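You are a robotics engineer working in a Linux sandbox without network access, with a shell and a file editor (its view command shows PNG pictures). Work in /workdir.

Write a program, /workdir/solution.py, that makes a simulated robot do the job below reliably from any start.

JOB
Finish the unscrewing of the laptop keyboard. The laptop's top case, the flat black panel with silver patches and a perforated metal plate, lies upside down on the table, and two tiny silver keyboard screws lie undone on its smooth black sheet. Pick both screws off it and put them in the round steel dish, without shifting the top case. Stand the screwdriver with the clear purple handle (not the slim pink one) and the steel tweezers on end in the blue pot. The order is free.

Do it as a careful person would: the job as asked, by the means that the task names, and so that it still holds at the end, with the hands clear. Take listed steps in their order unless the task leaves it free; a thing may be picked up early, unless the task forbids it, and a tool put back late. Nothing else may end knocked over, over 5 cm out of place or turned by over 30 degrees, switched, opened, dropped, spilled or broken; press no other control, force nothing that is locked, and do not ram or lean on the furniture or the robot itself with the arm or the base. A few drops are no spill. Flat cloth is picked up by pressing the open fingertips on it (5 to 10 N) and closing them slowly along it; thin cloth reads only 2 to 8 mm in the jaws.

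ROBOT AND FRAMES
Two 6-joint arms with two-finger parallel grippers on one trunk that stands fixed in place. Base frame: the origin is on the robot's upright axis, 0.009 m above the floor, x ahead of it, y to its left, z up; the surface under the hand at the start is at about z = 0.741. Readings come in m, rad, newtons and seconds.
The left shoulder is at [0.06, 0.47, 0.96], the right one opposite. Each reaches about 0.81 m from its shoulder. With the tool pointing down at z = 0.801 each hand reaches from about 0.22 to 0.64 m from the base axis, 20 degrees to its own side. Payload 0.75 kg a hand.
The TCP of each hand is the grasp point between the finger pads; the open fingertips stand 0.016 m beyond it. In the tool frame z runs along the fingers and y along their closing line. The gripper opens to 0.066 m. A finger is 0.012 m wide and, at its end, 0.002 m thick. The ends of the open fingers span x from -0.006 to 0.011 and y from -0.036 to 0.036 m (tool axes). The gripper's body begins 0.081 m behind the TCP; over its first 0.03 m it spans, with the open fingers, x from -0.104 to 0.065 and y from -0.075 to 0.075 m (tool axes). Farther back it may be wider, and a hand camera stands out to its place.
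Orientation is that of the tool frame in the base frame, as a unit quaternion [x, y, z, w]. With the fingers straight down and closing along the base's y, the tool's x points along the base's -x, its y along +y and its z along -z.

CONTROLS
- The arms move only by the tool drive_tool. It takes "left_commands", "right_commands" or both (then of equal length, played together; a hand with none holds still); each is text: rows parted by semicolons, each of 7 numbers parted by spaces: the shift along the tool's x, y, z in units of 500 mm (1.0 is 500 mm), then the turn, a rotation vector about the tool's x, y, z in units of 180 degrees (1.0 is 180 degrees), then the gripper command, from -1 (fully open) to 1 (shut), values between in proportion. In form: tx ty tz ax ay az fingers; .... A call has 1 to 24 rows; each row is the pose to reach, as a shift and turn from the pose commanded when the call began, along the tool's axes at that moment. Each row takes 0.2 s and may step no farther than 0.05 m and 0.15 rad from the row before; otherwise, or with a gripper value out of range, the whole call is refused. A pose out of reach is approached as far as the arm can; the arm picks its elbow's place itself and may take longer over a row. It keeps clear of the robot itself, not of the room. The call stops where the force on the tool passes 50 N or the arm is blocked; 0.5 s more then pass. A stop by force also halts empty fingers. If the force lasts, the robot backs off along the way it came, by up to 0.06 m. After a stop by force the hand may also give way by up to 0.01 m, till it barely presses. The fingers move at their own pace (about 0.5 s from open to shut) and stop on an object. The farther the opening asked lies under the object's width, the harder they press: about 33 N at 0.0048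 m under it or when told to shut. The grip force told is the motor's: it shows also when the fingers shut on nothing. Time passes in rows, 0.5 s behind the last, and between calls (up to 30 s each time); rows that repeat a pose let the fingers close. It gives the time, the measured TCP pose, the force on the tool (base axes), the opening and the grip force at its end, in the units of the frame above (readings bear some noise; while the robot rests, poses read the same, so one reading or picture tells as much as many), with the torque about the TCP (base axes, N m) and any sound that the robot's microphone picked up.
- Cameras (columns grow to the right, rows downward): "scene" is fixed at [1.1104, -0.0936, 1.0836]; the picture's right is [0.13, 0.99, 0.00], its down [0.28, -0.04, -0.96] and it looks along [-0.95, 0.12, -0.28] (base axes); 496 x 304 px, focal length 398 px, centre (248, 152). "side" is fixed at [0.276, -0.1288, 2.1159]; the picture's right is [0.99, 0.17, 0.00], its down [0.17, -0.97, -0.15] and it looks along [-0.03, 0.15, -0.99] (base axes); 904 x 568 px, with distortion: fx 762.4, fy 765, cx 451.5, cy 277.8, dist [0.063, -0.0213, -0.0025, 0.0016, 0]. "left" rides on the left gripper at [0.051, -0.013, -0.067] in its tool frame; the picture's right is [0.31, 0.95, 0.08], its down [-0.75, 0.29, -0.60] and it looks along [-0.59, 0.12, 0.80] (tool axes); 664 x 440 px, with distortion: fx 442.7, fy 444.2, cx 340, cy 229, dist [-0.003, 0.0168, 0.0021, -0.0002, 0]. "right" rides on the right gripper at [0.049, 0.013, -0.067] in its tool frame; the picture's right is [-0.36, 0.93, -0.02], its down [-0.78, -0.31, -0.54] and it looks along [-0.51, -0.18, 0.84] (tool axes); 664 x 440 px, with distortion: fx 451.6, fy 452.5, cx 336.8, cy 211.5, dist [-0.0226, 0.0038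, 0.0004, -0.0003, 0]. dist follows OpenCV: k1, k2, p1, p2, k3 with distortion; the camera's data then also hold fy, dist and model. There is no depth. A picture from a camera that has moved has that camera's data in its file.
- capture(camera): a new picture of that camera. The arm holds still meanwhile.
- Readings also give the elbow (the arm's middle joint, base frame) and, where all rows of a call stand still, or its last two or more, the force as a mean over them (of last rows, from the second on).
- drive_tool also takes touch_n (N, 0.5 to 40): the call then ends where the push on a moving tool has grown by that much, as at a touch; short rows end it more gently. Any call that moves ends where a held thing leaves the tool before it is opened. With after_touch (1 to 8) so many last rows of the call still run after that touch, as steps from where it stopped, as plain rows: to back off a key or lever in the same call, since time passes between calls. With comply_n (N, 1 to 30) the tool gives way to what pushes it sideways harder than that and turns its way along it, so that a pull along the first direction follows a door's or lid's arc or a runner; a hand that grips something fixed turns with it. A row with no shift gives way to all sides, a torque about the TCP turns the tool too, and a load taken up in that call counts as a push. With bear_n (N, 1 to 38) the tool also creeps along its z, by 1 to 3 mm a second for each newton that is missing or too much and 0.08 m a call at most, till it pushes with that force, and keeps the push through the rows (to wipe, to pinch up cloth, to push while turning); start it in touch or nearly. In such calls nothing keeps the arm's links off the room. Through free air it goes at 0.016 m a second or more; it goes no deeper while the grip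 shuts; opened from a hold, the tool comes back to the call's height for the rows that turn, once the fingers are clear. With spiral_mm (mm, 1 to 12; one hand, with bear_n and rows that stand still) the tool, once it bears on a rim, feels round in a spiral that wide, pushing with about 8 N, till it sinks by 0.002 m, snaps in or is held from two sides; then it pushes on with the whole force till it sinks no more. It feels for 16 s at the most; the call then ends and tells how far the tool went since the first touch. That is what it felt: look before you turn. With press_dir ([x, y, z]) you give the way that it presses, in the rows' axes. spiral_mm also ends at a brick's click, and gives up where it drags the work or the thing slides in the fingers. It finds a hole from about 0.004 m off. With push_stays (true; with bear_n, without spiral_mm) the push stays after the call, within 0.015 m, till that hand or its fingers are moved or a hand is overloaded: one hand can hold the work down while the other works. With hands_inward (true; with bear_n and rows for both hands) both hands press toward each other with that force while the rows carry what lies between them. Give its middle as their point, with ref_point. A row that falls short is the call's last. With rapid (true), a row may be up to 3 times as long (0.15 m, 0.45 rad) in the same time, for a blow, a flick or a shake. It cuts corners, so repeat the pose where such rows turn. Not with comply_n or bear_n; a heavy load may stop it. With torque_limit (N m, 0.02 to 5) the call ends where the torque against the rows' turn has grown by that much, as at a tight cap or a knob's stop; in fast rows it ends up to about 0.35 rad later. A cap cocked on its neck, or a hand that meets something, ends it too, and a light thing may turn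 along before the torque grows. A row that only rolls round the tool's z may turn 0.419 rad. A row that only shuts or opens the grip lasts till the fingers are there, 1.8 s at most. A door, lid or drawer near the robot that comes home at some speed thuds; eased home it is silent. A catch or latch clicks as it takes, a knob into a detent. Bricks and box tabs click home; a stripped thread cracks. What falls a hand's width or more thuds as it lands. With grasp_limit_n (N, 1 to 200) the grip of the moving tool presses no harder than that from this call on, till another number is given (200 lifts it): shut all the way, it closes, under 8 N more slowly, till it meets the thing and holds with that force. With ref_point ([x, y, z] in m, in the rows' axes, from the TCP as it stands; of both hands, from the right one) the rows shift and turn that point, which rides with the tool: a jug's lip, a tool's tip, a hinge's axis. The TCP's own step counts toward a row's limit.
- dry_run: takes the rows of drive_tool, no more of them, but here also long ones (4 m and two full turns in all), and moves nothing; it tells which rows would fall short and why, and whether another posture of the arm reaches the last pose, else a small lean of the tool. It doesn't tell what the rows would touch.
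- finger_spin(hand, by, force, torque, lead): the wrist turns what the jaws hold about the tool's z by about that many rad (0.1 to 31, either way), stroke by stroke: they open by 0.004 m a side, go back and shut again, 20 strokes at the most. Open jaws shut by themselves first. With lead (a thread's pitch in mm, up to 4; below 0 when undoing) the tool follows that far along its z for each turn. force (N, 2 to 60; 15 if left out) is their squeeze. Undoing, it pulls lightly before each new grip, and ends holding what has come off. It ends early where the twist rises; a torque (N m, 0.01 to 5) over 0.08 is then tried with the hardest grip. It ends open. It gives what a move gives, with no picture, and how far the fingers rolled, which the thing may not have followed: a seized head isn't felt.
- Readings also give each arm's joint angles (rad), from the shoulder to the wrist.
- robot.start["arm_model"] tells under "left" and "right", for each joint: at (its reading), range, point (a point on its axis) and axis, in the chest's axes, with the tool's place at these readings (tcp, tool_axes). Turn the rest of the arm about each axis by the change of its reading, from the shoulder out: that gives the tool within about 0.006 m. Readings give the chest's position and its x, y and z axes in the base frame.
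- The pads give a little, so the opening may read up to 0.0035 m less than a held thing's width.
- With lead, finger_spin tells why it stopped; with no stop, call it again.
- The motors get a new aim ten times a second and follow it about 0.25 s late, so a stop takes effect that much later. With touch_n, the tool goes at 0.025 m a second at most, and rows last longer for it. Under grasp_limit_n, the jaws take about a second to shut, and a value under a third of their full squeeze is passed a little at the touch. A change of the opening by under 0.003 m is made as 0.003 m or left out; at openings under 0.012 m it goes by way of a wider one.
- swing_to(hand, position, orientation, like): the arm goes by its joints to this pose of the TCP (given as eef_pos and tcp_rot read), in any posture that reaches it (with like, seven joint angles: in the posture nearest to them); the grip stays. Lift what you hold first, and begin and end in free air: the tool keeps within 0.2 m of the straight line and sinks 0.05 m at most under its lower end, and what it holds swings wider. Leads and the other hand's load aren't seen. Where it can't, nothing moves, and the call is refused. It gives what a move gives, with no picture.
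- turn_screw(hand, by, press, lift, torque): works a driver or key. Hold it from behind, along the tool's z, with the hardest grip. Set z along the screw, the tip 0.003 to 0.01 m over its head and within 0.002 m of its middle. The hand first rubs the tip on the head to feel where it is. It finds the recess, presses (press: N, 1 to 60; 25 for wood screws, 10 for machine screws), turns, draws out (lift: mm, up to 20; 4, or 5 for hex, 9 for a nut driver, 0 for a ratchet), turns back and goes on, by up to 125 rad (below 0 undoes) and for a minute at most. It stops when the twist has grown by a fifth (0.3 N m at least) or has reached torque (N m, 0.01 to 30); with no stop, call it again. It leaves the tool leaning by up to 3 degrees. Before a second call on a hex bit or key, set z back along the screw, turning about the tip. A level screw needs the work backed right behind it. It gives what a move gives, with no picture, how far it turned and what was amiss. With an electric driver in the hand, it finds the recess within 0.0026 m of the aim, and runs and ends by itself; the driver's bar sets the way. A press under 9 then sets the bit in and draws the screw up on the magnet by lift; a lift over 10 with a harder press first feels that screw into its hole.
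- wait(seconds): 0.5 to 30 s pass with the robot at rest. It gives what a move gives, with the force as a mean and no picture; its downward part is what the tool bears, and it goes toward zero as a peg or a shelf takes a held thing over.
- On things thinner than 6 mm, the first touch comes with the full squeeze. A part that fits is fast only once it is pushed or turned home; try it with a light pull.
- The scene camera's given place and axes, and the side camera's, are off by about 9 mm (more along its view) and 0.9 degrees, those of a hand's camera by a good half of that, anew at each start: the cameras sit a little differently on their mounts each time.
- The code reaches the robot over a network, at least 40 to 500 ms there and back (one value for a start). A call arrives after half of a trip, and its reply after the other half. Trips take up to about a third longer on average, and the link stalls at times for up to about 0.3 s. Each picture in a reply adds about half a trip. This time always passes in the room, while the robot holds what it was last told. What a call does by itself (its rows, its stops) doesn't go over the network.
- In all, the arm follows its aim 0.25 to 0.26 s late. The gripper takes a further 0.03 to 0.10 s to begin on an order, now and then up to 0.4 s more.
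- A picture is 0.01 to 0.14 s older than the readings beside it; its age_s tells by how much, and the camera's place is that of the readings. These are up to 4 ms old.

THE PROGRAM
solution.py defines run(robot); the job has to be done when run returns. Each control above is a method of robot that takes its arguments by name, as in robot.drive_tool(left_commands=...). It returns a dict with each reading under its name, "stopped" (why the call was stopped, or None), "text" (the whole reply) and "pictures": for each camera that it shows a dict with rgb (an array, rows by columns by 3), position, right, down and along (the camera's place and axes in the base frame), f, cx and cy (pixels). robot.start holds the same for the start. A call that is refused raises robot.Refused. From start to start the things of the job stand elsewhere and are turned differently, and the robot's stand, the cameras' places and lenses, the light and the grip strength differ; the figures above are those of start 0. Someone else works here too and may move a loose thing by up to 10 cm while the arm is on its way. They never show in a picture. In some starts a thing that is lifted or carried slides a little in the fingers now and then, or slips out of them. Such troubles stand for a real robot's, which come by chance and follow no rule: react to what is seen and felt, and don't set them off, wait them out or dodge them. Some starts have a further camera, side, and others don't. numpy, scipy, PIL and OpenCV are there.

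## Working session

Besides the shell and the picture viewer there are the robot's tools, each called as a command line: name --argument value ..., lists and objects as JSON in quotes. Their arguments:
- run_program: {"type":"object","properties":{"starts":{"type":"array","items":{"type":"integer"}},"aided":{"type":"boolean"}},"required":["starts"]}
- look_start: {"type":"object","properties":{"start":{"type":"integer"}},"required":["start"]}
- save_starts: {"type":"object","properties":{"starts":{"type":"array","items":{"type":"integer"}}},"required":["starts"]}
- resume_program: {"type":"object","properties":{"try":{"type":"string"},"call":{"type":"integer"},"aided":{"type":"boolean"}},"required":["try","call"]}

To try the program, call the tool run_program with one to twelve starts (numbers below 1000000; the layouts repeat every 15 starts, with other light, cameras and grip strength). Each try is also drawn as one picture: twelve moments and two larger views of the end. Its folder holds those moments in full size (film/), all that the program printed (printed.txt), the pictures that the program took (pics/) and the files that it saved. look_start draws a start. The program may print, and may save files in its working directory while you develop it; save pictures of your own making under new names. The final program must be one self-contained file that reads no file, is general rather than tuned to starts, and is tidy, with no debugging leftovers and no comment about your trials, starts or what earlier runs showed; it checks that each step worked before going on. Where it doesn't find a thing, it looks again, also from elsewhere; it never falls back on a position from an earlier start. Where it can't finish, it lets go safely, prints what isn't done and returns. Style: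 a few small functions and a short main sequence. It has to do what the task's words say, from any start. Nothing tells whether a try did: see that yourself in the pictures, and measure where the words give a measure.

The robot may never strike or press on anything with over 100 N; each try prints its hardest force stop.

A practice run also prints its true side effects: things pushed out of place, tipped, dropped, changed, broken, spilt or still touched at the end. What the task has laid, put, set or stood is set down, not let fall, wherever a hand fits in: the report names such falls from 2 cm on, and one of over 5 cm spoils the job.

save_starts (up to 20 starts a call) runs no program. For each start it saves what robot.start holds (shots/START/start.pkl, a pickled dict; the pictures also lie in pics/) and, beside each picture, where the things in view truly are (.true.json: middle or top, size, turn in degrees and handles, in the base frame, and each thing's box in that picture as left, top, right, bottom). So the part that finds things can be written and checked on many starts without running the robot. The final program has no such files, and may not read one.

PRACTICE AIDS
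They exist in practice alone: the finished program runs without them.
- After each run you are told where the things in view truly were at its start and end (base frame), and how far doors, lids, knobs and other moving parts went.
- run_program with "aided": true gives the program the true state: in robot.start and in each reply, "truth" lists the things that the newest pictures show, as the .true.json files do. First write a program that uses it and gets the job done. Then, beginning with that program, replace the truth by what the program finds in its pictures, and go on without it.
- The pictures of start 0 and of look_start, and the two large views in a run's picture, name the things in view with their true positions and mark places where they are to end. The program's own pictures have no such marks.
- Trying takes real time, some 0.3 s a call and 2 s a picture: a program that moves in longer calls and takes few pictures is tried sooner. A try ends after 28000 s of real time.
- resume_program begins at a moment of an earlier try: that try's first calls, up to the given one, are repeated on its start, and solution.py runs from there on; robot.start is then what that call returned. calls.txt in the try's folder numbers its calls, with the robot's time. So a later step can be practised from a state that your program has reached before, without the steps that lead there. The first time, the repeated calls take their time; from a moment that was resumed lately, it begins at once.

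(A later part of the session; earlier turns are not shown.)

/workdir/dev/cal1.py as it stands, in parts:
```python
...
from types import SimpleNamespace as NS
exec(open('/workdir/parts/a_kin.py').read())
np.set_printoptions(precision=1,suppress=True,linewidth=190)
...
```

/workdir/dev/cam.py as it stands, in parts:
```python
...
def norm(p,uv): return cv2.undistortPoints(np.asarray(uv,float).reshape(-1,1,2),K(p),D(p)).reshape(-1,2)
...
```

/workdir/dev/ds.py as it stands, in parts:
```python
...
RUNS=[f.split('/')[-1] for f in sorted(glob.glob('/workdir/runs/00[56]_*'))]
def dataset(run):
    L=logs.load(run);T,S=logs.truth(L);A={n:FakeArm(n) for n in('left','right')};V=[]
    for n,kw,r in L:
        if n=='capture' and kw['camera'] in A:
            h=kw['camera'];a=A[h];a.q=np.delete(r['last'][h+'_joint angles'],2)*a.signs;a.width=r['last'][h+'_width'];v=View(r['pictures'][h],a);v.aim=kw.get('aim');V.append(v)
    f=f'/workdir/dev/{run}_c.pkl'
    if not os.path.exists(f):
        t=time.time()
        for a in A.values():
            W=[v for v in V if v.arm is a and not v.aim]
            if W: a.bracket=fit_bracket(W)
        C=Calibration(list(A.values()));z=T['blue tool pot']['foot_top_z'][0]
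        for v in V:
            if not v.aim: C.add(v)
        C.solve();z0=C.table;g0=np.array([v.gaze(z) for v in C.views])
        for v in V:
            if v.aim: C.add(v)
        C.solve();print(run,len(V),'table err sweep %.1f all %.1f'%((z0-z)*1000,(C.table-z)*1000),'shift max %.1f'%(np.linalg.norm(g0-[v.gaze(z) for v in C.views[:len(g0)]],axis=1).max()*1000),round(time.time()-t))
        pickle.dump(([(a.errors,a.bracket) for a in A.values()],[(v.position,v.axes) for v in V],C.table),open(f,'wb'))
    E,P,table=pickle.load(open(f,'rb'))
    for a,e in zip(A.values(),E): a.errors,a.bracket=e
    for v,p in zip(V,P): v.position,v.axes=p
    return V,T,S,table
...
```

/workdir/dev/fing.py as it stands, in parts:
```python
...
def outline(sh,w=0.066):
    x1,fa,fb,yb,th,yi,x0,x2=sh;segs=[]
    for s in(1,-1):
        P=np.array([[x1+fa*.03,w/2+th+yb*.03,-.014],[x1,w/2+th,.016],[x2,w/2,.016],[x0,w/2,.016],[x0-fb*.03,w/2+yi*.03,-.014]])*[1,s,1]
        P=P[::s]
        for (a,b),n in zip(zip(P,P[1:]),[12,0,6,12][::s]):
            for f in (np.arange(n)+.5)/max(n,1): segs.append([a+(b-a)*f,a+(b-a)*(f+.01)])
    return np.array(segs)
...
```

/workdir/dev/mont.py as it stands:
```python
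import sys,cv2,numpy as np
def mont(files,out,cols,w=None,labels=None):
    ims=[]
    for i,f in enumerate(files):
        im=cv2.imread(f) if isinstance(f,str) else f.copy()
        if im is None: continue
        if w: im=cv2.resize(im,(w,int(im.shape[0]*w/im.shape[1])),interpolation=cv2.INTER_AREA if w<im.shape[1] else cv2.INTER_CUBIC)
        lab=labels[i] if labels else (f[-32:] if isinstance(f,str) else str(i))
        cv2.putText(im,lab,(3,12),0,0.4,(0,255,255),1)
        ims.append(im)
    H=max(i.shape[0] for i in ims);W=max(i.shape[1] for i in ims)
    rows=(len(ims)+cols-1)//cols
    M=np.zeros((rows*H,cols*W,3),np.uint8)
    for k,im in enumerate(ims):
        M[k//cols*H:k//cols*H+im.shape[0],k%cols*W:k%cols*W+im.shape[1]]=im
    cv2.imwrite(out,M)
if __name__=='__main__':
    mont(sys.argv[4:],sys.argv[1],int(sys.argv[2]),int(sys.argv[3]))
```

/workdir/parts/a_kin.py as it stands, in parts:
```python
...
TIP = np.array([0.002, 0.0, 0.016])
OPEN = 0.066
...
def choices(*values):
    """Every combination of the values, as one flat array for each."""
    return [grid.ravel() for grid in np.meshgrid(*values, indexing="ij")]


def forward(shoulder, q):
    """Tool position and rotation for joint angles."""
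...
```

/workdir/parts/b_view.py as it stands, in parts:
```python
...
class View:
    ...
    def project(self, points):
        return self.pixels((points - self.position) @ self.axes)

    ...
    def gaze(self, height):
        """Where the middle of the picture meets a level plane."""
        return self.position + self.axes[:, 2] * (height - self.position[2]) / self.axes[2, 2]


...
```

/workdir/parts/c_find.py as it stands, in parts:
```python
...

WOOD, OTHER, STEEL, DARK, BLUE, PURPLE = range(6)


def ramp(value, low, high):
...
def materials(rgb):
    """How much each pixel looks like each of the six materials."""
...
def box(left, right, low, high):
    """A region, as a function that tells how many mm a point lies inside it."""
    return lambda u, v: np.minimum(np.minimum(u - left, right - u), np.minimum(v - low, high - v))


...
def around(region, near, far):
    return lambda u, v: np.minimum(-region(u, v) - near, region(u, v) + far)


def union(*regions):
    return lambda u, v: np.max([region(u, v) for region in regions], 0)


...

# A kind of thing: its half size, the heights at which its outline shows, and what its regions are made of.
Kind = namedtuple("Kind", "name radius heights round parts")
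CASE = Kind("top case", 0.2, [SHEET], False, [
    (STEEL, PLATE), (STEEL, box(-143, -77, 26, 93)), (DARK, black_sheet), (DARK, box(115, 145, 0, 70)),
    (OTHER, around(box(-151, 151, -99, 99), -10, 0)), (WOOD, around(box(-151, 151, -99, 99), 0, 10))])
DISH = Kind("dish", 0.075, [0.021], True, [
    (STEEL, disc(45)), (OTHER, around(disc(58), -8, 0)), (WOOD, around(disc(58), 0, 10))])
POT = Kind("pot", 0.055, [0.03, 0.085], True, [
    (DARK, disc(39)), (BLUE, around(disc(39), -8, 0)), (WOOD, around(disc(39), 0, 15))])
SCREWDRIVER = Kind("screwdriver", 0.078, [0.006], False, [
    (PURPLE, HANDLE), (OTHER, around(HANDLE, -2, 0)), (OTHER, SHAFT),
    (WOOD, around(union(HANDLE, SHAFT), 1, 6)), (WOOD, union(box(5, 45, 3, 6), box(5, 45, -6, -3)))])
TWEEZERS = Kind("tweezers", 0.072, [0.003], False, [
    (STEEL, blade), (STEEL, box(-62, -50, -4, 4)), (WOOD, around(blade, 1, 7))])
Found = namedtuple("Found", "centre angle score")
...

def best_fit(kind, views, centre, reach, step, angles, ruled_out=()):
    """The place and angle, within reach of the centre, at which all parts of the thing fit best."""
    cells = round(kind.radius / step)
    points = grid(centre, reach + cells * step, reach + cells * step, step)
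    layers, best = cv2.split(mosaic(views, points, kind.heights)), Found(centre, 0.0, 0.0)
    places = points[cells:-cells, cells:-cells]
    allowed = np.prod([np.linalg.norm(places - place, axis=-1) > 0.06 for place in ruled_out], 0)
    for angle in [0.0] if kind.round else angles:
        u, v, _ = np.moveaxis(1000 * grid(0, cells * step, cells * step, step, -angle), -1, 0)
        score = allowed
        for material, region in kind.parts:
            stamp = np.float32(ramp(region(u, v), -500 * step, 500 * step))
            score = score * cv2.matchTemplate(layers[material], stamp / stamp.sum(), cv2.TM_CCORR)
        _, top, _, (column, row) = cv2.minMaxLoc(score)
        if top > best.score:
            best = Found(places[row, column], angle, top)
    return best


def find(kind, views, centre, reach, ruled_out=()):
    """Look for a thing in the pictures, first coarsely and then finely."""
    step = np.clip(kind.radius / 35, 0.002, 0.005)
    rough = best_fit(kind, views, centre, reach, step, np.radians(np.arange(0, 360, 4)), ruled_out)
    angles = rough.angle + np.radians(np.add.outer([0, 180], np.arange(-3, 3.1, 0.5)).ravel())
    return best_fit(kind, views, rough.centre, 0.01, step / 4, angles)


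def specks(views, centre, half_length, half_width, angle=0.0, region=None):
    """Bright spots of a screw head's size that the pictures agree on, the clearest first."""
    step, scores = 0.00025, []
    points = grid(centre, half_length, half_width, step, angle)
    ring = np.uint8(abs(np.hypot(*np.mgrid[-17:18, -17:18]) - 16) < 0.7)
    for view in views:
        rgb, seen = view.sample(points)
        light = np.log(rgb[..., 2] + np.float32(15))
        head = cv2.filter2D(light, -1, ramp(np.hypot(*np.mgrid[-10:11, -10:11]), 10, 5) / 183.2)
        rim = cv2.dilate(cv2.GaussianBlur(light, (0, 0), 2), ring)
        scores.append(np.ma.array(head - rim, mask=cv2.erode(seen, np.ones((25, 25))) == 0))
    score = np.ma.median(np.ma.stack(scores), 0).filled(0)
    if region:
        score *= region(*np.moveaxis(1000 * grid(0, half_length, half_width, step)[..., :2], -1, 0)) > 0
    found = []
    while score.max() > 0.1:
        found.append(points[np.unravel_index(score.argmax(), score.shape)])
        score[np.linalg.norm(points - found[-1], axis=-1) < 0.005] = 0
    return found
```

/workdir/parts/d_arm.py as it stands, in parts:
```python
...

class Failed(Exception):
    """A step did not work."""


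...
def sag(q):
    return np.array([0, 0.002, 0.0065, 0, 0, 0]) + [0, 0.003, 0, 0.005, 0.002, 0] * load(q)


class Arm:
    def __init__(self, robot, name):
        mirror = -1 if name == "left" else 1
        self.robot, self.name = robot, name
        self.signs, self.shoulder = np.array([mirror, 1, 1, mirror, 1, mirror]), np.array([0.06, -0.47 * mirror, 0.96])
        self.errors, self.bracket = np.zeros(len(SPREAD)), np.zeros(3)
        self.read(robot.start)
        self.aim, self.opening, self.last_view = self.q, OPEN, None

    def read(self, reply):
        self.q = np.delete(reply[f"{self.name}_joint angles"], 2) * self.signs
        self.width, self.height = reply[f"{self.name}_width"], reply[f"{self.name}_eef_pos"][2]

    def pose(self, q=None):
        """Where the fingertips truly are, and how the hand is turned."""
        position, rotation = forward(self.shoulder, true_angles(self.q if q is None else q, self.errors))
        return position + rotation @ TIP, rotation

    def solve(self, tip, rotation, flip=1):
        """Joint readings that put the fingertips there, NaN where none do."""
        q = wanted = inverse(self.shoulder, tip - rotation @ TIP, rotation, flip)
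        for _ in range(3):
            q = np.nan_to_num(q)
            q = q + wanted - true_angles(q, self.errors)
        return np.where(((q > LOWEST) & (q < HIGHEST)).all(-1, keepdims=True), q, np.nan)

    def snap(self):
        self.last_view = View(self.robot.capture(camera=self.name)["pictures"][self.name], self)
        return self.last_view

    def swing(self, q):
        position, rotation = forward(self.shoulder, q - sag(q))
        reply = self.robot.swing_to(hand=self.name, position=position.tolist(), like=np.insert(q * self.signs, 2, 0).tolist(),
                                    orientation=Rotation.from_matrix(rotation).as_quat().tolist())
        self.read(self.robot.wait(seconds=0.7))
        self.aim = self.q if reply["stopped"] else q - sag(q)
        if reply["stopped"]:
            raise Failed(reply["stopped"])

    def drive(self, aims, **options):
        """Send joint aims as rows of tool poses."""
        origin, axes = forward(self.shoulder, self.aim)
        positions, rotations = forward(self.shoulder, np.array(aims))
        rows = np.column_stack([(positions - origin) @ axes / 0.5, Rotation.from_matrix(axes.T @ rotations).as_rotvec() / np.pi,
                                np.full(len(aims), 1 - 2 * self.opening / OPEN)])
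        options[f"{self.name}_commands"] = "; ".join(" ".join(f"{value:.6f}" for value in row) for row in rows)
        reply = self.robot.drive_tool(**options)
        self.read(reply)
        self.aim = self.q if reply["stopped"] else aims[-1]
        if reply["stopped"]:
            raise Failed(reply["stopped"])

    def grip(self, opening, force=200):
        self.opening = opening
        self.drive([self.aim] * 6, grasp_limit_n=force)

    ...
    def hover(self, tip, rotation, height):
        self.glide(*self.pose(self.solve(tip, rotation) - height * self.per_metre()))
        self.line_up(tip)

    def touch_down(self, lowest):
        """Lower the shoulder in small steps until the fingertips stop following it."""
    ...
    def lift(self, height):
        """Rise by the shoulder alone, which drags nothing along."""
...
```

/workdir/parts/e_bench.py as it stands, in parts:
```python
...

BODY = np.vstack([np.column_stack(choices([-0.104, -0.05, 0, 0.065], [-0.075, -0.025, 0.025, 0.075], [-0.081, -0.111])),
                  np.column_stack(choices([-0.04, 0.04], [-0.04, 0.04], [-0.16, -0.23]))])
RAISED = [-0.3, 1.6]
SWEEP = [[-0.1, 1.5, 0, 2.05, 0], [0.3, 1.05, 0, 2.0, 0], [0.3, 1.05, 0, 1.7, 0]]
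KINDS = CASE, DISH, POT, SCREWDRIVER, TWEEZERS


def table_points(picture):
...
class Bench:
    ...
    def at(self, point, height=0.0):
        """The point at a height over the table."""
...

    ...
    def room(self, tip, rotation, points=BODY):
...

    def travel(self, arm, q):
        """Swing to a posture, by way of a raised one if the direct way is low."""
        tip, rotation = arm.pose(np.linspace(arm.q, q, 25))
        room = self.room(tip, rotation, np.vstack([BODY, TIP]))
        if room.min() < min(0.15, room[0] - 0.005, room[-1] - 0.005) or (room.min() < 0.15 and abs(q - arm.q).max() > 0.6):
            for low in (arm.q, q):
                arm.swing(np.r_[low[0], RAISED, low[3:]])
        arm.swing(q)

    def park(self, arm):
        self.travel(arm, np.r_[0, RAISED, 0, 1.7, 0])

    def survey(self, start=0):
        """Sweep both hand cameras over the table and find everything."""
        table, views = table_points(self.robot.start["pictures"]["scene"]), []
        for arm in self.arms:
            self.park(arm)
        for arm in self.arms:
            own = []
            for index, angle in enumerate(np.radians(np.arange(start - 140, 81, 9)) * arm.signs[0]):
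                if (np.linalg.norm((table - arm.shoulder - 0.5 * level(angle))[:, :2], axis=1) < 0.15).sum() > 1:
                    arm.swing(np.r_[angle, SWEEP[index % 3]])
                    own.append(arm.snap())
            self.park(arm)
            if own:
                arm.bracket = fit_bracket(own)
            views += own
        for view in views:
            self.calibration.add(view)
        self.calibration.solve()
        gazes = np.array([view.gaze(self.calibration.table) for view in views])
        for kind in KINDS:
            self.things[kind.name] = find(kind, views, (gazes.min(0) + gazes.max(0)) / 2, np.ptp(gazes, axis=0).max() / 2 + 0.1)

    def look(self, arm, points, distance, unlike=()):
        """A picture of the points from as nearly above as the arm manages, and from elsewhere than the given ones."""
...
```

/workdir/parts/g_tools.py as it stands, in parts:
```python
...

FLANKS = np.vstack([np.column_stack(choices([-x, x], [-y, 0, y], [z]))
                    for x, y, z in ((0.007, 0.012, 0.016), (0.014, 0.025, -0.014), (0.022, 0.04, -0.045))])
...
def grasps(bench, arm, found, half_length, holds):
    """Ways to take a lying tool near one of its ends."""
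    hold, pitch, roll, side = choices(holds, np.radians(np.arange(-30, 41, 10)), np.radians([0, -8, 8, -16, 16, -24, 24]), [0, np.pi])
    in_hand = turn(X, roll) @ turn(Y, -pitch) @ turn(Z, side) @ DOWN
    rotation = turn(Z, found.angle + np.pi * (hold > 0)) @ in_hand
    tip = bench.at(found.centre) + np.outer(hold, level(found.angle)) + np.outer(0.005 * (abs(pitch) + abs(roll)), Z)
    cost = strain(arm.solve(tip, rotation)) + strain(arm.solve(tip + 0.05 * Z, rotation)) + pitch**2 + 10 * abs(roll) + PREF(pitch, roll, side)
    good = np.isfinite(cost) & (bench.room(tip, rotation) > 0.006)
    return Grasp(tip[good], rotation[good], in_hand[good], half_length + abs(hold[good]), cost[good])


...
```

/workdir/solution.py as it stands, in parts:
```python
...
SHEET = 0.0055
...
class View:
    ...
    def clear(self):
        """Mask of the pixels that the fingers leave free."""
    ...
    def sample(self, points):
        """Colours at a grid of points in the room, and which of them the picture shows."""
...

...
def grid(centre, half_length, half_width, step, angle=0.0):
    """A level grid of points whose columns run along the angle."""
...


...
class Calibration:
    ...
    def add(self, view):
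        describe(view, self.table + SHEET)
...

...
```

```bash
cd /workdir && sed -i 's/ + PREF(pitch, roll, side)//' parts/g_tools.py; cd dev; python t4.py
```

```text
0 0  1.0 r p  0 r  0 |  1.1 r p 30 r  0 |  2.4 l p-10 r -8 | pot r [0.56, 0.71]
0 15  1.0 r p  0 r  0 |  1.1 r p 30 r  0 |  2.4 l p-10 r -8 | pot r [0.56, 0.71]
0 30  1.0 r p  0 r  0 |  1.1 r p 30 r  0 |  2.4 l p-10 r -8 | pot r [0.56, 0.71]
1 1  inf - p  0 r  0 |  1.1 r p 10 r  0 |  0.3 l p 10 r  0 | pot r [0.56, 0.68]
1 16  inf - p  0 r  0 |  1.1 r p 10 r  0 |  0.3 l p 10 r  0 | pot r [0.56, 0.68]
1 31  inf - p  0 r  0 |  1.1 r p 10 r  0 |  0.3 l p 10 r  0 | pot r [0.56, 0.68]
2 2  5.8 r p-10 r-24 |  1.1 r p 30 r  0 |  0.2 l p  0 r  0 | pot r [0.48, 0.73]
2 17  5.8 r p-10 r-24 |  1.1 r p 30 r  0 |  0.2 l p  0 r  0 | pot r [0.48, 0.73]
2 32  5.8 r p-10 r-24 |  1.1 r p 30 r  0 |  0.2 l p  0 r  0 | pot r [0.48, 0.73]
3 3  3.0 r p-10 r  8 |  0.9 r p 10 r  0 |  0.1 r p  0 r  0 | pot r [1.43, 0.57]
3 18  3.0 r p-10 r  8 |  0.9 r p 10 r  0 |  0.1 r p  0 r  0 | pot r [1.43, 0.57]
3 33  3.0 r p-10 r  8 |  0.9 r p 10 r  0 |  0.1 r p  0 r  0 | pot r [1.43, 0.57]
4 4  inf - p  0 r  0 |  2.1 r p 30 r  0 |  0.3 l p  0 r  0 | pot r [0.49, 0.8]
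4 19  inf - p  0 r  0 |  2.1 r p 30 r  0 |  0.3 l p  0 r  0 | pot r [0.49, 0.8]
4 34  inf - p  0 r  0 |  2.1 r p 30 r  0 |  0.3 l p  0 r  0 | pot r [0.49, 0.8]
5 5  inf - p  0 r  0 |  1.2 r p 30 r  0 |  0.2 l p  0 r  0 | pot r [0.53, 0.73]
5 20  inf - p  0 r  0 |  1.2 r p 30 r  0 |  0.2 l p  0 r  0 | pot r [0.53, 0.73]
5 35  inf - p  0 r  0 |  1.2 r p 30 r  0 |  0.2 l p  0 r  0 | pot r [0.53, 0.73]
6 6 ? ?  0.4 r p 20 r  0 | pot r [1.32, 0.54]
6 21  1.0 r p  0 r  0 |  0.9 r p 10 r  0 |  0.4 r p 20 r  0 | pot r [1.32, 0.54]
6 36  1.0 r p  0 r  0 |  0.9 r p 10 r  0 |  0.4 r p 20 r  0 | pot r [1.32, 0.54]
7 7  2.9 l p 30 r  7 |  1.3 r p 30 r  0 |  0.9 l p  0 r  0 | pot r [0.49, 0.75]
7 22  2.9 l p 30 r  7 |  1.3 r p 30 r  0 |  0.9 l p  0 r  0 | pot r [0.49, 0.75]
7 37  2.9 l p 30 r  7 |  1.3 r p 30 r  0 |  0.9 l p  0 r  0 | pot r [0.49, 0.76]
8 8  0.8 r p 10 r  0 |  1.0 r p  0 r  0 |  0.4 l p  0 r  0 | pot r [0.59, 0.63]
8 23  0.8 r p 10 r  0 |  1.0 r p  0 r  0 |  0.4 l p  0 r  0 | pot r [0.59, 0.63]
8 38  0.8 r p 10 r  0 |  1.0 r p  0 r  0 |  0.4 l p  0 r  0 | pot r [0.59, 0.63]
9 9  1.3 r p 20 r  0 |  1.3 r p 10 r  0 |  0.2 l p  0 r  0 | pot r [0.53, 0.77]
9 24  1.3 r p 20 r  0 |  1.3 r p 10 r  0 |  0.2 l p  0 r  0 | pot r [0.53, 0.77]
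9 39  1.3 r p 20 r  0 |  1.3 r p 10 r  0 |  0.2 l p  0 r  0 | pot r [0.53, 0.77]
10 10 ? ?  0.2 l p  0 r  0 | pot r [0.5, 1.35]
10 25 ? ?  0.2 l p  0 r  0 | pot r [0.5, 1.35]
11 11  inf - p  0 r  0 |  1.1 r p 20 r  0 |  0.6 r p 30 r  0 | pot r [1.24, 0.74]
11 26  inf - p  0 r  0 |  1.1 r p 20 r  0 |  0.6 r p 30 r  0 | pot r [1.24, 0.74]
12 12  1.1 r p 10 r  0 |  1.2 r p  0 r  0 |  0.2 l p  0 r  0 | pot r [0.54, 0.7]
12 27  1.1 r p 10 r  0 |  1.2 r p  0 r  0 |  0.2 l p  0 r  0 | pot r [0.54, 0.7]
13 13  1.4 r p 10 r  0 |  1.3 r p 20 r  0 |  0.1 l p  0 r  0 | pot r [0.61, 0.78]
13 28  inf - p  0 r  0 |  inf - p  0 r  0 |  0.1 l p  0 r  0 | pot r [0.64, 0.85]
14 14  1.1 r p 30 r  0 |  1.4 l p 30 r  0 |  0.2 l p  0 r  0 | pot r [0.51, 0.73]
14 29  1.1 r p 30 r  0 |  1.4 l p 30 r  0 |  0.2 l p  0 r  0 | pot r [0.51, 0.73]
```

```bash
cd /workdir && python - <<'EOF'
s=open('parts/c_find.py').read()
s=s.replace(", ruled_out=()):","):").replace(", ruled_out)",")").replace("        score = allowed\n","        score = 1\n")
s=s.replace('''    places = points[cells:-cells, cells:-cells]
    allowed = np.prod([np.linalg.norm(places - place, axis=-1) > 0.06 for place in ruled_out], 0)
''','').replace("places[row, column]","points[row + cells, column + cells]")
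s=s.replace('''# A kind of thing: its half size, the heights at which its outline shows, and what its regions are made of.
Kind = namedtuple("Kind", "name radius heights round parts")''','''# A kind of thing: half its length and width, the heights of its outline, the least fit that counts, and its parts in mm.
Kind = namedtuple("Kind", "name half_length half_width heights least parts")''')
s=s.replace('0.2, [SHEET], False, [','0.151, 0.099, [SHEET], 0.15, [').replace('0.075, [0.021], True, [','0.058, 0.058, [0.021], 0.33, [').replace('0.055, [0.03, 0.085], True, [','0.039, 0.039, [0.03, RIM], 0.12, [')
s=s.replace('0.078, [0.006], False, [','0.0675, 0.007, [0.006], 0.22, [').replace('0.072, [0.003], False, [','0.0625, 0.004, [0.003], 0.45, [')
s=s.replace("WOOD, OTHER, STEEL, DARK, BLUE, PURPLE = range(6)\n","WOOD, OTHER, STEEL, DARK, BLUE, PURPLE = range(6)\nRIM = 0.085\n")
s=s.replace("cells = round(kind.radius / step)","cells = round(min(np.hypot(kind.half_length, kind.half_width) + 0.008, kind.half_length * 1.3 + 0.005) / step)")
s=s.replace("cells = round(min(np.hypot(kind.half_length, kind.half_width) + 0.008, kind.half_length * 1.3 + 0.005) / step)","cells = round((np.hypot(kind.half_length, kind.half_width) + 0.01) / step)")
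s=s.replace("np.clip(kind.radius / 35, 0.002, 0.005)","np.clip(kind.half_length / 32, 0.002, 0.005)")
s=s.replace('''def specks(''','''def shifted(before, after, points):
    """Whether wood has come or gone between two pictures, on a grid of half millimetres."""
    (old, old_seen), (new, new_seen) = before.sample(points), after.sample(points)
    change = (abs(materials(new) - materials(old))[..., WOOD] > 0.7) * old_seen * new_seen
    trace('shifted', cv2.erode(change, np.ones((7, 7))).sum(), (materials(old)[..., OTHER] * old_seen * new_seen).sum())
    return cv2.erode(change, np.ones((7, 7))).sum() > 100


def specks(''')
open('parts/c_find.py','w').write(s)

s=open('parts/d_arm.py').read()
a=s.index('    def swing(');b=s.index('    def drive(')
s=s[:a]+'''    def moved(self, reply, aim):
        self.read(reply)
        self.aim = self.q - sag(self.q) if reply["stopped"] else aim
        if reply["stopped"]:
            raise Failed(reply["stopped"])

    def swing(self, q, splits=2):
        """Go to a posture by the joints, in two halves if it is refused as a whole."""
        position, rotation = forward(self.shoulder, q - sag(q))
        try:
            self.moved(self.robot.swing_to(hand=self.name, position=position.tolist(),
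                                           orientation=Rotation.from_matrix(rotation).as_quat().tolist(),
                                           like=np.insert(q * self.signs, 2, 0).tolist()), q - sag(q))
        except self.robot.Refused:
            if not splits:
                raise
            self.swing((self.q + q) / 2, splits - 1)
            self.swing(q, splits - 1)

    def settle(self):
        self.read(self.robot.wait(seconds=0.7))

'''+s[b:]
s=s.replace('''        reply = self.robot.drive_tool(**options)
        self.read(reply)
        self.aim = self.q if reply["stopped"] else aims[-1]
        if reply["stopped"]:
            raise Failed(reply["stopped"])
''','''        self.moved(self.robot.drive_tool(**options), aims[-1])
''')
s=s.replace("self.aim, self.opening, self.last_view = self.q, OPEN, None","self.aim, self.opening, self.last_view, self.held = self.q, OPEN, None, None")
s=s.replace('''    def snap(self):''','''    def outline(self):
        """Points on the hand and on the tool that it holds, in the tool frame."""
        points = [BODY, FLANKS + np.sign(FLANKS) * Y * self.opening / 2]
        if self.held:
            points.append(TIP + np.outer(self.held.hanging - np.linspace(0, 0.135, 10), self.held.in_hand[0]))
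        return np.vstack(points)

    def snap(self):''')
s=s.replace('''class Failed''','''BODY = np.vstack([np.column_stack(choices([-0.104, -0.05, 0, 0.065], [-0.075, -0.025, 0.025, 0.075], [-0.081, -0.111])),
                  np.column_stack(choices([-0.04, 0.04], [-0.04, 0.04], [-0.16, -0.23]))])
FLANKS = np.vstack([np.column_stack(choices([-x, x], [-y, 0, y], [z]))
                    for x, y, z in ((0.007, 0.012, 0.016), (0.014, 0.025, -0.014), (0.022, 0.04, -0.045))])


class Failed''')
open('parts/d_arm.py','w').write(s)

s=open('parts/e_bench.py').read()
s=s[:s.index('BODY =')]+'PARKED = np.array([0, -0.3, 1.6, 0, 1.7, 0])\n'+s[s.index('SWEEP ='):]
a=s.index('    def travel(');b=s.index('    def survey(')
s=s[:a]+'''    def travel(self, arm, q):
        """Swing to a posture, with the shoulder raised no more than it takes to keep clear."""
        up, down = choices(*[np.arange(0, 1, 0.08)] * 2)
        corners = np.broadcast_arrays(arm.q, arm.q - np.outer(up, SHOULDER), q - np.outer(down, SHOULDER), q)
        rise, over, sink = (np.minimum(self.room(*arm.pose(np.linspace(a, b, 25)), arm.outline()), 0.035)
                            for a, b in zip(corners, corners[1:]))
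        best = np.argmin(up + down + 300 * (rise[0] - rise.min(0) - over.min(0) + sink[-1] - sink.min(0)))
        for a, b in zip(corners, corners[1:]):
            for stage in np.linspace(a[best], b[best], 1 + int(np.ceil((abs(b - a)[best] * [1, 1, 1, 1, 1, 0.3]).max())))[1:]:
                arm.swing(stage)
        arm.settle()

    def park(self, arm):
        if abs(arm.q - PARKED).max() > 0.1:
            self.travel(arm, PARKED)

'''+s[b:]
s=s.replace('''SWEEP[index % 3]])
''','''SWEEP[index % 3]])
                    arm.settle()
''')
s+='''
    def cover(self, kind, margin, step):
        """A grid of points over a thing where it was last seen."""
        found = self.things[kind.name]
        return grid(self.at(found.centre, kind.heights[-1]), kind.half_length + margin, kind.half_width + margin, step, found.angle)

    def locate(self, arm, kind):
        """Look at a thing closely, and again from elsewhere until a picture shows all of it."""
        missed = []
        for _ in range(4):
            view = self.look(arm, self.cover(kind, 0.02, 0.02).reshape(-1, 3), 0.25 + 0.04 * len(missed), missed)
            self.calibration.add(view)
            self.calibration.solve()
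            found = find(kind, [view], self.at(self.things[kind.name].centre), 0.2)
            trace('locate', kind.name, found.centre * 1000, np.degrees(found.angle), found.score)
            if found.score < kind.least:
                missed.append(view)
                continue
            self.things[kind.name] = found
            if view.sample(self.cover(kind, 0.008, 0.004))[1].mean() > 0.98:
                return found
        raise Failed(f"the {kind.name} is not where it was seen")
'''
open('parts/e_bench.py','w').write(s)
s=open('parts/a_kin.py').read()
s=s.replace("TIP = ","SHOULDER = np.eye(6)[1]\nTIP = ",1)
open('parts/a_kin.py','w').write(s)
s=open('parts/g_tools.py').read()
s=s[:s.index('FLANKS =')]+s[s.index('Grasp ='):]
open('parts/g_tools.py','w').write(s)
EOF
cat > dev/x4.py <<'EOF'

def trace(*a): print('%.0f' % REC.t, *[np.round(x, 2) if isinstance(x, (np.ndarray, float)) else x for x in a])
def tr(n): t = REC.T[n]; return '%s %s yaw %s tilt %s z %s' % (n[-8:], t['centre'], t.get('yaw'), t.get('tilt'), t.get('foot_top_z'))
def run(robot):
    B = Bench(robot); B.survey(); name = 'steel tweezers'; arm = B.arms[1]
    for hold, pitch, force in [(-.036, 0, 15), (-.036, 30, 15), (-.022, 30, 15), (-.022, 10, 30), (0, 30, 15), (.034, 0, 15), (.03, 20, 15), (-.045, 10, 15)]:
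      for k in range(2):
        arm.grip(OPEN); f = B.locate(arm, TWEEZERS); before = arm.last_view
        G = grasps(B, arm, f, .0625, [hold]); i = np.argmin(G.cost + abs(np.degrees(np.arcsin(G.in_hand[:, 0, 2])) - pitch) + 30 * abs(G.in_hand[:, 1, 2])); tip, R = G.tip[i], G.rotation[i]
        B.travel(arm, arm.solve(tip + .05 * Z, R)); arm.grip(.02); arm.hover(tip, R, .014)
        if shifted(before, arm.snap(), B.cover(TWEEZERS, .015, .0005)): arm.lift(.04); continue
        arm.touch_down(tip[2] - .01); low = arm.pose()[0]
        arm.grip(0, force); w = arm.width; arm.lift(.04); arm.snap(); trace('RESULT', hold, np.degrees(np.arcsin(G.in_hand[i, :2, 2])), (low - tip) * 1000, w * 1000, arm.width * 1000, tr(name))
        try: arm.hover(low, R, .006); arm.touch_down(low[2] - .01)
        except Failed as e: trace(e)
        arm.grip(.02); arm.lift(.04); break
    B.park(arm)
EOF
cat parts/*.py dev/x4.py dev/wrap.py > solution.py
```

```text
(no output)
```

run_program --starts '[6]' --aided true

```text
start 6: the program ran to its end; ended at 58 s after 57 calls; force stops 0; side effects: none; picture: runs/010_start6/film.png
truly, at the start (base frame, m): steel screw dish middle [0.469, -0.595, 0.769], turned -99.0 degrees; clear purple screwdriver middle [0.726, -0.58, 0.763], turned -21.0 degrees; blue tool pot middle [0.511, -0.768, 0.801], turned 94.0 degrees
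truly, at the end (base frame, m): steel screw dish middle [0.469, -0.595, 0.769], turned -99.0 degrees; clear purple screwdriver middle [0.726, -0.58, 0.763], turned -21.0 degrees; blue tool pot middle [0.511, -0.768, 0.801], turned 94.0 degrees
truly, parts that move: silver foil tape turns from 0 (shut) to 150 (open) degrees: -0 at the start, -0 to -0 on the way, -0 at the end; keyboard ribbon root turns from 0 (shut) to 80 (open) degrees: -1.8 at the start, -1.8 to -1.8 on the way, -1.8 at the end; keyboard ribbon fold turns from 0 (shut) to 80 (open) degrees: -1.6 at the start, -1.6 to -1.6 on the way, -1.6 at the end; keyboard ribbon end turns from 0 (shut) to 80 (open) degrees: -0 at the start, -0 to -0 on the way, -0 at the end; touchpad ribbon root turns from 0 (shut) to 80 (open) degrees: -0.5 at the start, -0.5 to -0.5 on the way, -0.5 at the end; touchpad ribbon fold turns from 0 (shut) to 80 (open) degrees: -0 at the start, -0 to -0 on the way, -0 at the end; tweezer leaf turns from 0 (shut) to 3 (open) degrees: -0 at the start, -0 to -0 on the way, -0 at the end; touchpad ribbon end turns from 0 (shut) to 80 (open) degrees: -0 at the start, -0 to -0 on the way, -0 at the end
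```

```bash
cd /workdir && for r in runs/010_*; do grep -v '^ *$' $r/printed.txt | cut -c1-220; echo; done;  python dev/mont.py v/a.png 6 280 $(ls runs/010_start6/pics/*.png | tail -24)
```

```text
Traceback (most recent call last):
  File "solution.py", line 726, in run
    try: _run(REC)
         ~~~~^^^^^
  File "solution.py", line 686, in run
    B = Bench(robot); B.survey(); name = 'steel tweezers'; arm = B.arms[1]
                      ~~~~~~~~^^
  File "solution.py", line 606, in survey
    self.things[kind.name] = find(kind, views, (gazes.min(0) + gazes.max(0)) / 2, np.ptp(gazes, axis=0).max() / 2 + 0.1)
                             ~~~~^^^^^^^^^^^^^^^^^^^^^^^^^^^^^^^^^^^^^^^^^^^^^^^^^^^^^^^^^^^^^^^^^^^^^^^^^^^^^^^^^^^^^^^
  File "solution.py", line 354, in find
    rough = best_fit(kind, views, centre, reach, step, np.radians(np.arange(0, 360, 4)))
  File "solution.py", line 339, in best_fit
    for angle in [0.0] if kind.round else angles:
                          ^^^^^^^^^^
AttributeError: 'Kind' object has no attribute 'round'. Did you mean: 'count'?
```

View /workdir/v/a.png

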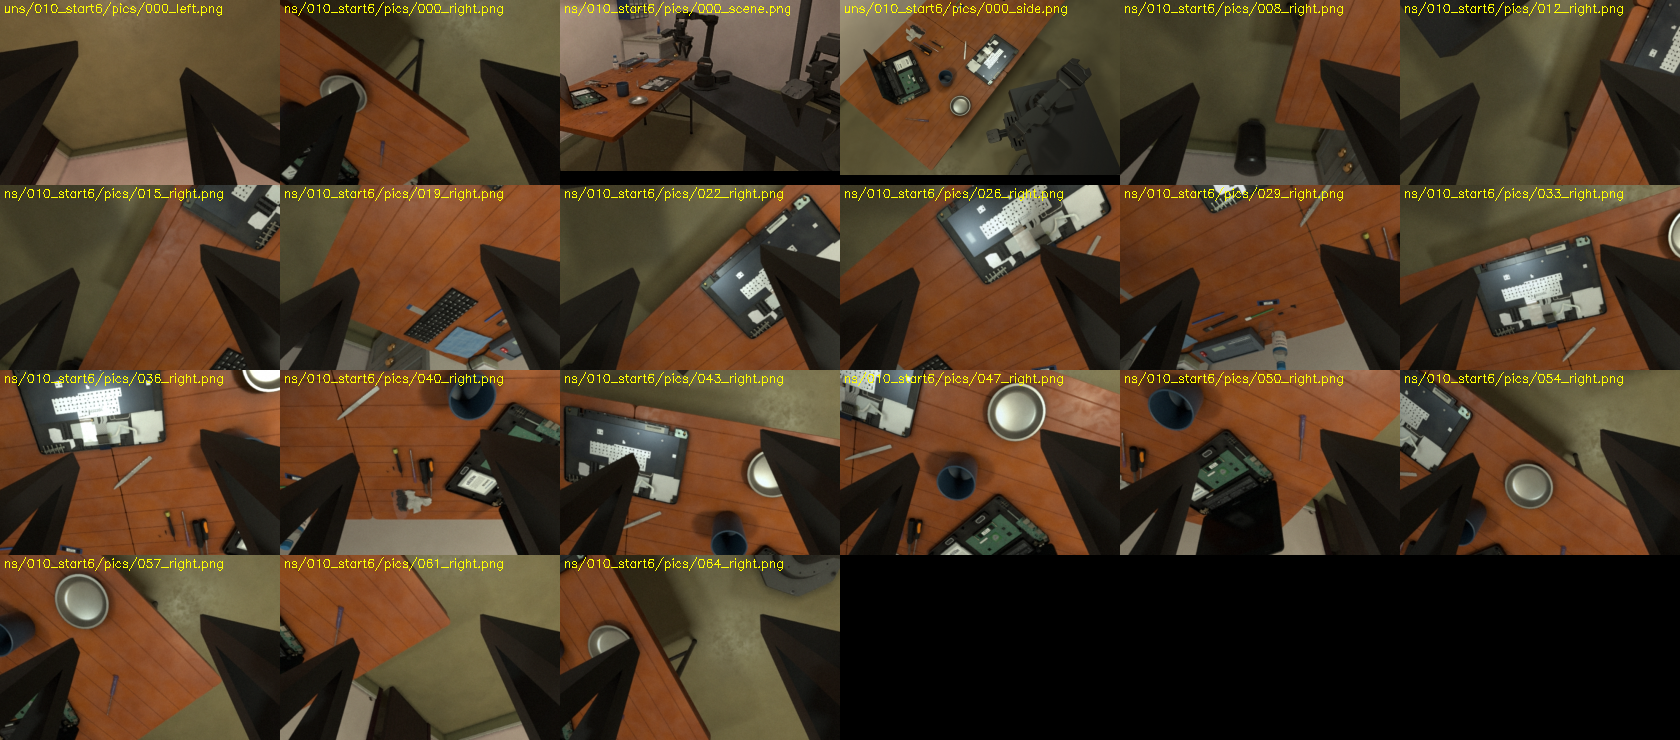

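```bash
cd /workdir && sed -i 's/if kind.round else/if kind.half_length == kind.half_width else/' parts/c_find.py && cat parts/*.py dev/x4.py dev/wrap.py > solution.py
cat > dev/p.sh <<'EOF'
#!/bin/bash
# p.sh RUNGLOB [grep pattern]
for r in /workdir/runs/$1*; do echo "== $(basename $r)"; grep -v '^ *$' $r/printed.txt | grep -E "${2:-.}" | cut -c1-200; done
EOF
chmod +x dev/p.sh
```

```text
(no output)
```

run_program --starts '[6]' --aided true

```text
start 6: the program ran to its end; ended at 472 s after 408 calls; force stops 0; side effects: none; picture: runs/011_start6/film.png
truly, at the start (base frame, m): steel screw dish middle [0.469, -0.595, 0.769], turned -99.0 degrees; clear purple screwdriver middle [0.726, -0.58, 0.763], turned -21.0 degrees; blue tool pot middle [0.511, -0.768, 0.801], turned 94.0 degrees
truly, at the end (base frame, m): steel screw dish middle [0.469, -0.595, 0.769], turned -99.0 degrees; clear purple screwdriver middle [0.726, -0.58, 0.763], turned -21.0 degrees; blue tool pot middle [0.511, -0.768, 0.801], turned 94.0 degrees
truly, parts that move: silver foil tape turns from 0 (shut) to 150 (open) degrees: -0 at the start, -0 to -0 on the way, -0 at the end; keyboard ribbon root turns from 0 (shut) to 80 (open) degrees: -1.8 at the start, -1.8 to -1.8 on the way, -1.8 at the end; keyboard ribbon fold turns from 0 (shut) to 80 (open) degrees: -1.6 at the start, -1.6 to -1.6 on the way, -1.6 at the end; keyboard ribbon end turns from 0 (shut) to 80 (open) degrees: -0 at the start, -0 to -0 on the way, -0 at the end; touchpad ribbon root turns from 0 (shut) to 80 (open) degrees: -0.5 at the start, -0.5 to -0.5 on the way, -0.5 at the end; touchpad ribbon fold turns from 0 (shut) to 80 (open) degrees: -0 at the start, -0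 to -0 on the way, -0 at the end; tweezer leaf turns from 0 (shut) to 3 (open) degrees: -0 at the start, -0 to 0.6 on the way, -0 at the end; touchpad ribbon end turns from 0 (shut) to 80 (open) degrees: -0 at the start, -0 to -0 on the way, -0 at the end
```

```bash
cd /workdir && dev/p.sh 011
```

```text
== 011_start6
76 locate tweezers [ 351.04 -942.42  753.94] 252.0 0.91
92 line_up 7 [ 1.45 -0.07  0.01]
92 shifted 2 4696.8516
101 touch [-0.4 -0.3 -5.5 -0.1  0.2 -3.4 -1.2 -0.6 -0.3 -0.1  0. ] 16.05
106 RESULT -0.04 [0. 0.] [-0.65 -2.33 -0.09] 7.8 7.8 tweezers [0.362, -0.952, 0.8] yaw -108.0 tilt 4 z [0.796, 0.803]
111 line_up 4 [0.44 0.03 0.  ]
118 touch [-0.1 -0.4 -2.3 -1.9 -1.8 -0.1 -0.1  0. ] 12.32
128 locate tweezers [ 350.54 -943.92  753.42] 251.5 0.95
144 line_up 7 [ 2.23  0.85 -0.  ]
144 shifted 45 5007.0566
154 touch [-0.9 -1.9 -2.8 -0.8 -1.9 -3.  -0.6 -3.4 -0.2 -0.1  0. ] 10.24
158 RESULT -0.04 [30.  0.] [-1.04 -0.09  0.71] 7.8 7.8 tweezers [0.364, -0.95, 0.799] yaw -108.0 tilt 4 z [0.797, 0.802]
167 line_up 7 [-0.76 -0.71 -0.  ]
172 touch [ 0.  -0.2 -3.2 -0.4 -0.1  0. ] 11.5
184 locate tweezers [ 350.04 -943.42  754.06] 251.5 0.83
188 locate tweezers [ 350.04 -944.42  753.94] 251.5 0.9
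205 line_up 7 [-0.11 -1.06  0.01]
205 shifted 57 4597.8823
214 touch [-1.3 -0.1 -2.1 -3.4 -2.2 -2.2 -2.9  0.5 -0.3 -0.2] 6.71
218 RESULT -0.02 [30.  0.] [ 1.42 -1.34  1.51] 7.8 7.8 tweezers [0.364, -0.951, 0.798] yaw -109.0 tilt 4 z [0.795, 0.8]
222 line_up 2 [-0.05  0.26 -0.01]
227 touch [ 0.2 -2.7 -2.9 -0.5  0.  -0.1] 9.42
240 locate tweezers [ 350.54 -945.42  754.17] 251.0 0.83
243 locate tweezers [ 350.54 -945.92  754.16] 251.0 0.91
252 line_up 0 [0.05 0.03 0.  ]
252 shifted 8 4501.494
260 touch [-2.8 -1.2 -1.5 -3.4 -0.4 -6.2 -0.1  0.3  0. ] 10.08
264 RESULT -0.02 [10.  0.] [0.53 0.32 0.73] 7.5 7.5 tweezers [0.361, -0.953, 0.799] yaw -109.0 tilt 4 z [0.795, 0.802]
266 line_up 0 [-0.23 -0.5   0.03]
274 touch [ 0.  -1.8 -2.4 -2.4  0.1 -0.9  0.   0.  -0.1] 19.6
285 locate tweezers [ 350.54 -946.42  754.68] 251.0 0.92
295 line_up 1 [-0.49  0.19 -0.03]
295 shifted 39 3811.5566
305 touch [-0.4 -2.3 -2.5 -3.  -1.2 -1.5 -2.3 -1.8 -1.1 -0.1  0.  -0.2] 16.1
310 RESULT 0 [30.  0.] [ 0.69 -0.91  1.22] 7.8 7.8 tweezers [0.363, -0.953, 0.797] yaw -109.0 tilt 4 z [0.794, 0.799]
315 line_up 4 [ 0.36 -0.07  0.01]
322 touch [-0.4 -0.4 -1.4 -1.2 -3.2 -0.2  0.  -0.1] 15.08
334 locate tweezers [ 352.04 -944.92  754.79] 251.0 0.87
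338 locate tweezers [ 351.54 -945.42  754.76] 251.0 0.9
348 line_up 1 [-0.34  0.11 -0.  ]
348 shifted 0 2303.38
357 touch [-0.1 -1.7 -0.5 -5.8 -0.1 -2.1 -0.9 -1.2 -0.1 -0.3  0. ] 10.48
362 RESULT 0.03 [0. 0.] [ 2.03 -0.78 -1.22] 7.2 7.2 tweezers [0.363, -0.953, 0.792] yaw -110.0 tilt 3 z [0.789, 0.794]
364 line_up 0 [0.54 0.55 0.  ]
370 touch [-0.2  0.  -2.4 -0.5 -3.4  0.1  0.   0. ] 7.68
381 locate tweezers [ 354.54 -947.42  754.82] 249.5 0.87
390 line_up 0 [0.1  0.14 0.01]
390 shifted 0 2772.9058
400 touch [ 0.  -4.  -2.6 -0.1 -3.6 -2.  -2.9  0.  -0.3 -0.2  0. ] 6.01
404 RESULT 0.03 [ 20.   -15.01] [ 0.66 -2.28  0.05] 6.7 6.7 tweezers [0.364, -0.954, 0.796] yaw -110.0 tilt 18 z [0.79, 0.801]
413 line_up 7 [-0.53 -1.38 -0.12]
421 touch [-0.1 -7.3 -0.2  0.  -1.1  0.   0.1 -0.1  0. ] 5.12
432 locate tweezers [ 360.54 -934.42  754.95] 69.5 0.74
441 line_up 0 [0.13 0.55 0.01]
441 shifted 0 3696.3325
451 touch [-5.7 -1.7 -2.3 -0.8  0.  -5.4  0.  -0.8 -0.3  0.1  0. ] 17.15
455 RESULT -0.04 [10.   -7.88] [-0.7   1.01 -1.2 ] 6.7 6.7 tweezers [0.364, -0.954, 0.794] yaw -110.0 tilt 11 z [0.79, 0.798]
458 line_up 0 [-0.28  0.48  0.02]
462 touch [-0.5 -5.4 -0.7 -0.1  0.  -0.2] 14.7
```

```bash
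cd /workdir/dev && python - <<'EOF'
from ds import *
fs=sorted(glob.glob('/workdir/runs/011_start6/pics/*right.png'));ims=[]
for f in (fs[-3],):
    im=cv2.imread(f);m=materials(im[...,::-1]);ims+=[im,np.uint8(255*m[...,[STEEL,OTHER,DARK]])]
mont(ims,'/workdir/v/a.png',2,600)
EOF
```

```text
(no output)
```

View /workdir/v/a.png

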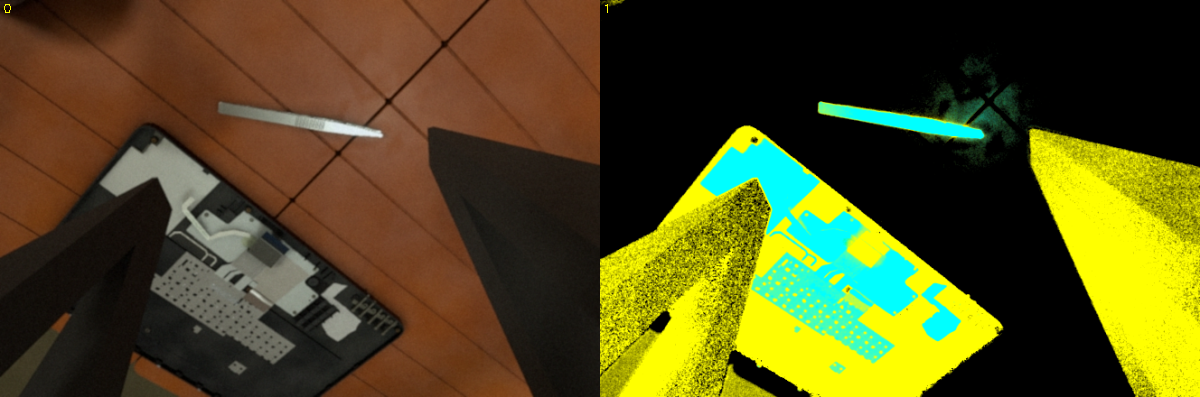

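```bash
cd /workdir && python - <<'EOF'
s=open('parts/c_find.py').read()
s=s.replace('''    (STEEL, blade), (STEEL, box(-62, -50, -4, 4)), (WOOD, around(blade, 1, 7))])''','''    (STEEL, blade), (OTHER, union(box(-62, -54, -4, 4), box(50, 62, -1, 1))), (WOOD, around(blade, 1, 7)),
    (WOOD, union(box(-68, -63, -4, 4), around(box(55, 60, 0, 0), 3, 5)))])''')
open('parts/c_find.py','w').write(s)
s=open('dev/ds.py').read()
s=s.replace("v.aim=kw.get('aim');V.append(v)","v.aim=kw.get('aim') or (None if abs(a.q[1:]-SWEEP).max(1).min()<.07 else 'x');V+=[v]*(a.width>.06 and v.axes[2,2]<-.5).__bool__()")
open('dev/ds.py','w').write(s)
EOF
cat > dev/t_find.py <<'EOF'
from ds import *
K={'laptop top case':CASE,'steel screw dish':DISH,'blue tool pot':POT,'clear purple screwdriver':SCREWDRIVER,'steel tweezers':TWEEZERS}
def err(f,t,k):
    return '%.2f(%2.0f %3.0f)'%(f.score,np.linalg.norm((f.centre-t['centre'])[:2])*1000,0 if k in(DISH,POT) else (np.degrees(f.angle)-t['yaw']+180)%360-180)
for run in (RUNS+['011_start6','007_start41','007_start0'])[int(sys.argv[1])::2]:
    V,T,S,table=dataset(run);W=[v for v in V if not v.aim];G=np.array([v.gaze(table) for v in W]);c=(G.max(0)+G.min(0))/2;reach=(G.max(0)-c).max()+.2;o=[]
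    for n,k in K.items():
        if k.name not in sys.argv[2:]: continue
        f=find(k,W,c,reach);o.append(err(f,T[n],k));P=grid(f.centre+Z*k.heights[-1],k.half_length+.008,k.half_width+.008,.004,f.angle)
        o+=[err(find(k,[v],f.centre,.05),T[n],k) for v in V if v.aim and v.sample(P)[1].mean()>.98 and np.linalg.norm((v.position-f.centre)[:2])<.2][-7:]
        for v in W: v.rgb=v.rgb.copy();cv2.fillConvexPoly(v.rgb,cv2.convexHull(np.int32(v.project(np.vstack([P,P-Z*k.heights[-1]])).reshape(-1,2))),(140,70,40))
        o.insert(1,'2nd %.2f |'%find(k,W,c,reach).score)
    print(run[-2:],*o)
EOF
cd dev; export OMP_NUM_THREADS=1; python t_find.py 0 tweezers > /tmp/a & python t_find.py 1 tweezers > /tmp/b; wait; cat /tmp/a /tmp/b
```

```text
Traceback (most recent call last):
  File "/workdir/dev/t_find.py", line 6, in <module>
    V,T,S,table=dataset(run);W=[v for v in V if not v.aim];G=np.array([v.gaze(table) for v in W]);c=(G.max(0)+G.min(0))/2;reach=(G.max(0)-c).max()+.2;o=[]
                                                                                                     ~~~~~^^^
ValueError: zero-size array to reduction operation maximum which has no identity
Traceback (most recent call last):
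  File "/workdir/dev/t_find.py", line 6, in <module>
    V,T,S,table=dataset(run);W=[v for v in V if not v.aim];G=np.array([v.gaze(table) for v in W]);c=(G.max(0)+G.min(0))/2;reach=(G.max(0)-c).max()+.2;o=[]
                                                                                                     ~~~~~^^^
ValueError: zero-size array to reduction operation maximum which has no identity
```

```bash
cd /workdir/dev && grep -n "aim" ds.py | head -3; python - <<'EOF'
from ds import *
print(RUNS[:3]);V,T,S,t=dataset(RUNS[0]);print(len(V),[v.aim for v in V][:3],V[0].q,V[0].axes)
EOF
sed -n 5,7p t_find.py | cut -c1-100
```

```text
15:            h=kw['camera'];a=A[h];a.q=np.delete(r['last'][h+'_joint angles'],2)*a.signs;a.width=r['last'][h+'_width'];v=View(r['pictures'][h],a);v.aim=kw.get('aim') or (None if abs(a.q[1:]-SWEEP).max(1).min()<.07 else 'x');V+=[v]*(a.width>.06 and v.axes[2,2]<-.5).__bool__()
20:            W=[v for v in V if v.arm is a and not v.aim]
24:            if not v.aim: C.add(v)
['005_start28', '005_start6', '006_start40']
34 ['x', 'x', 'x'] [ 0.49 -0.1   1.52  0.34  2.04  0.3 ] [[-0.52  0.84  0.14]
 [ 0.78  0.4   0.47]
 [ 0.34  0.36 -0.87]]
for run in (RUNS+['011_start6','007_start41','007_start0'])[int(sys.argv[1])::2]:
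    V,T,S,table=dataset(run);W=[v for v in V if not v.aim];G=np.array([v.gaze(table) for v in W]);c=
    for n,k in K.items():
```

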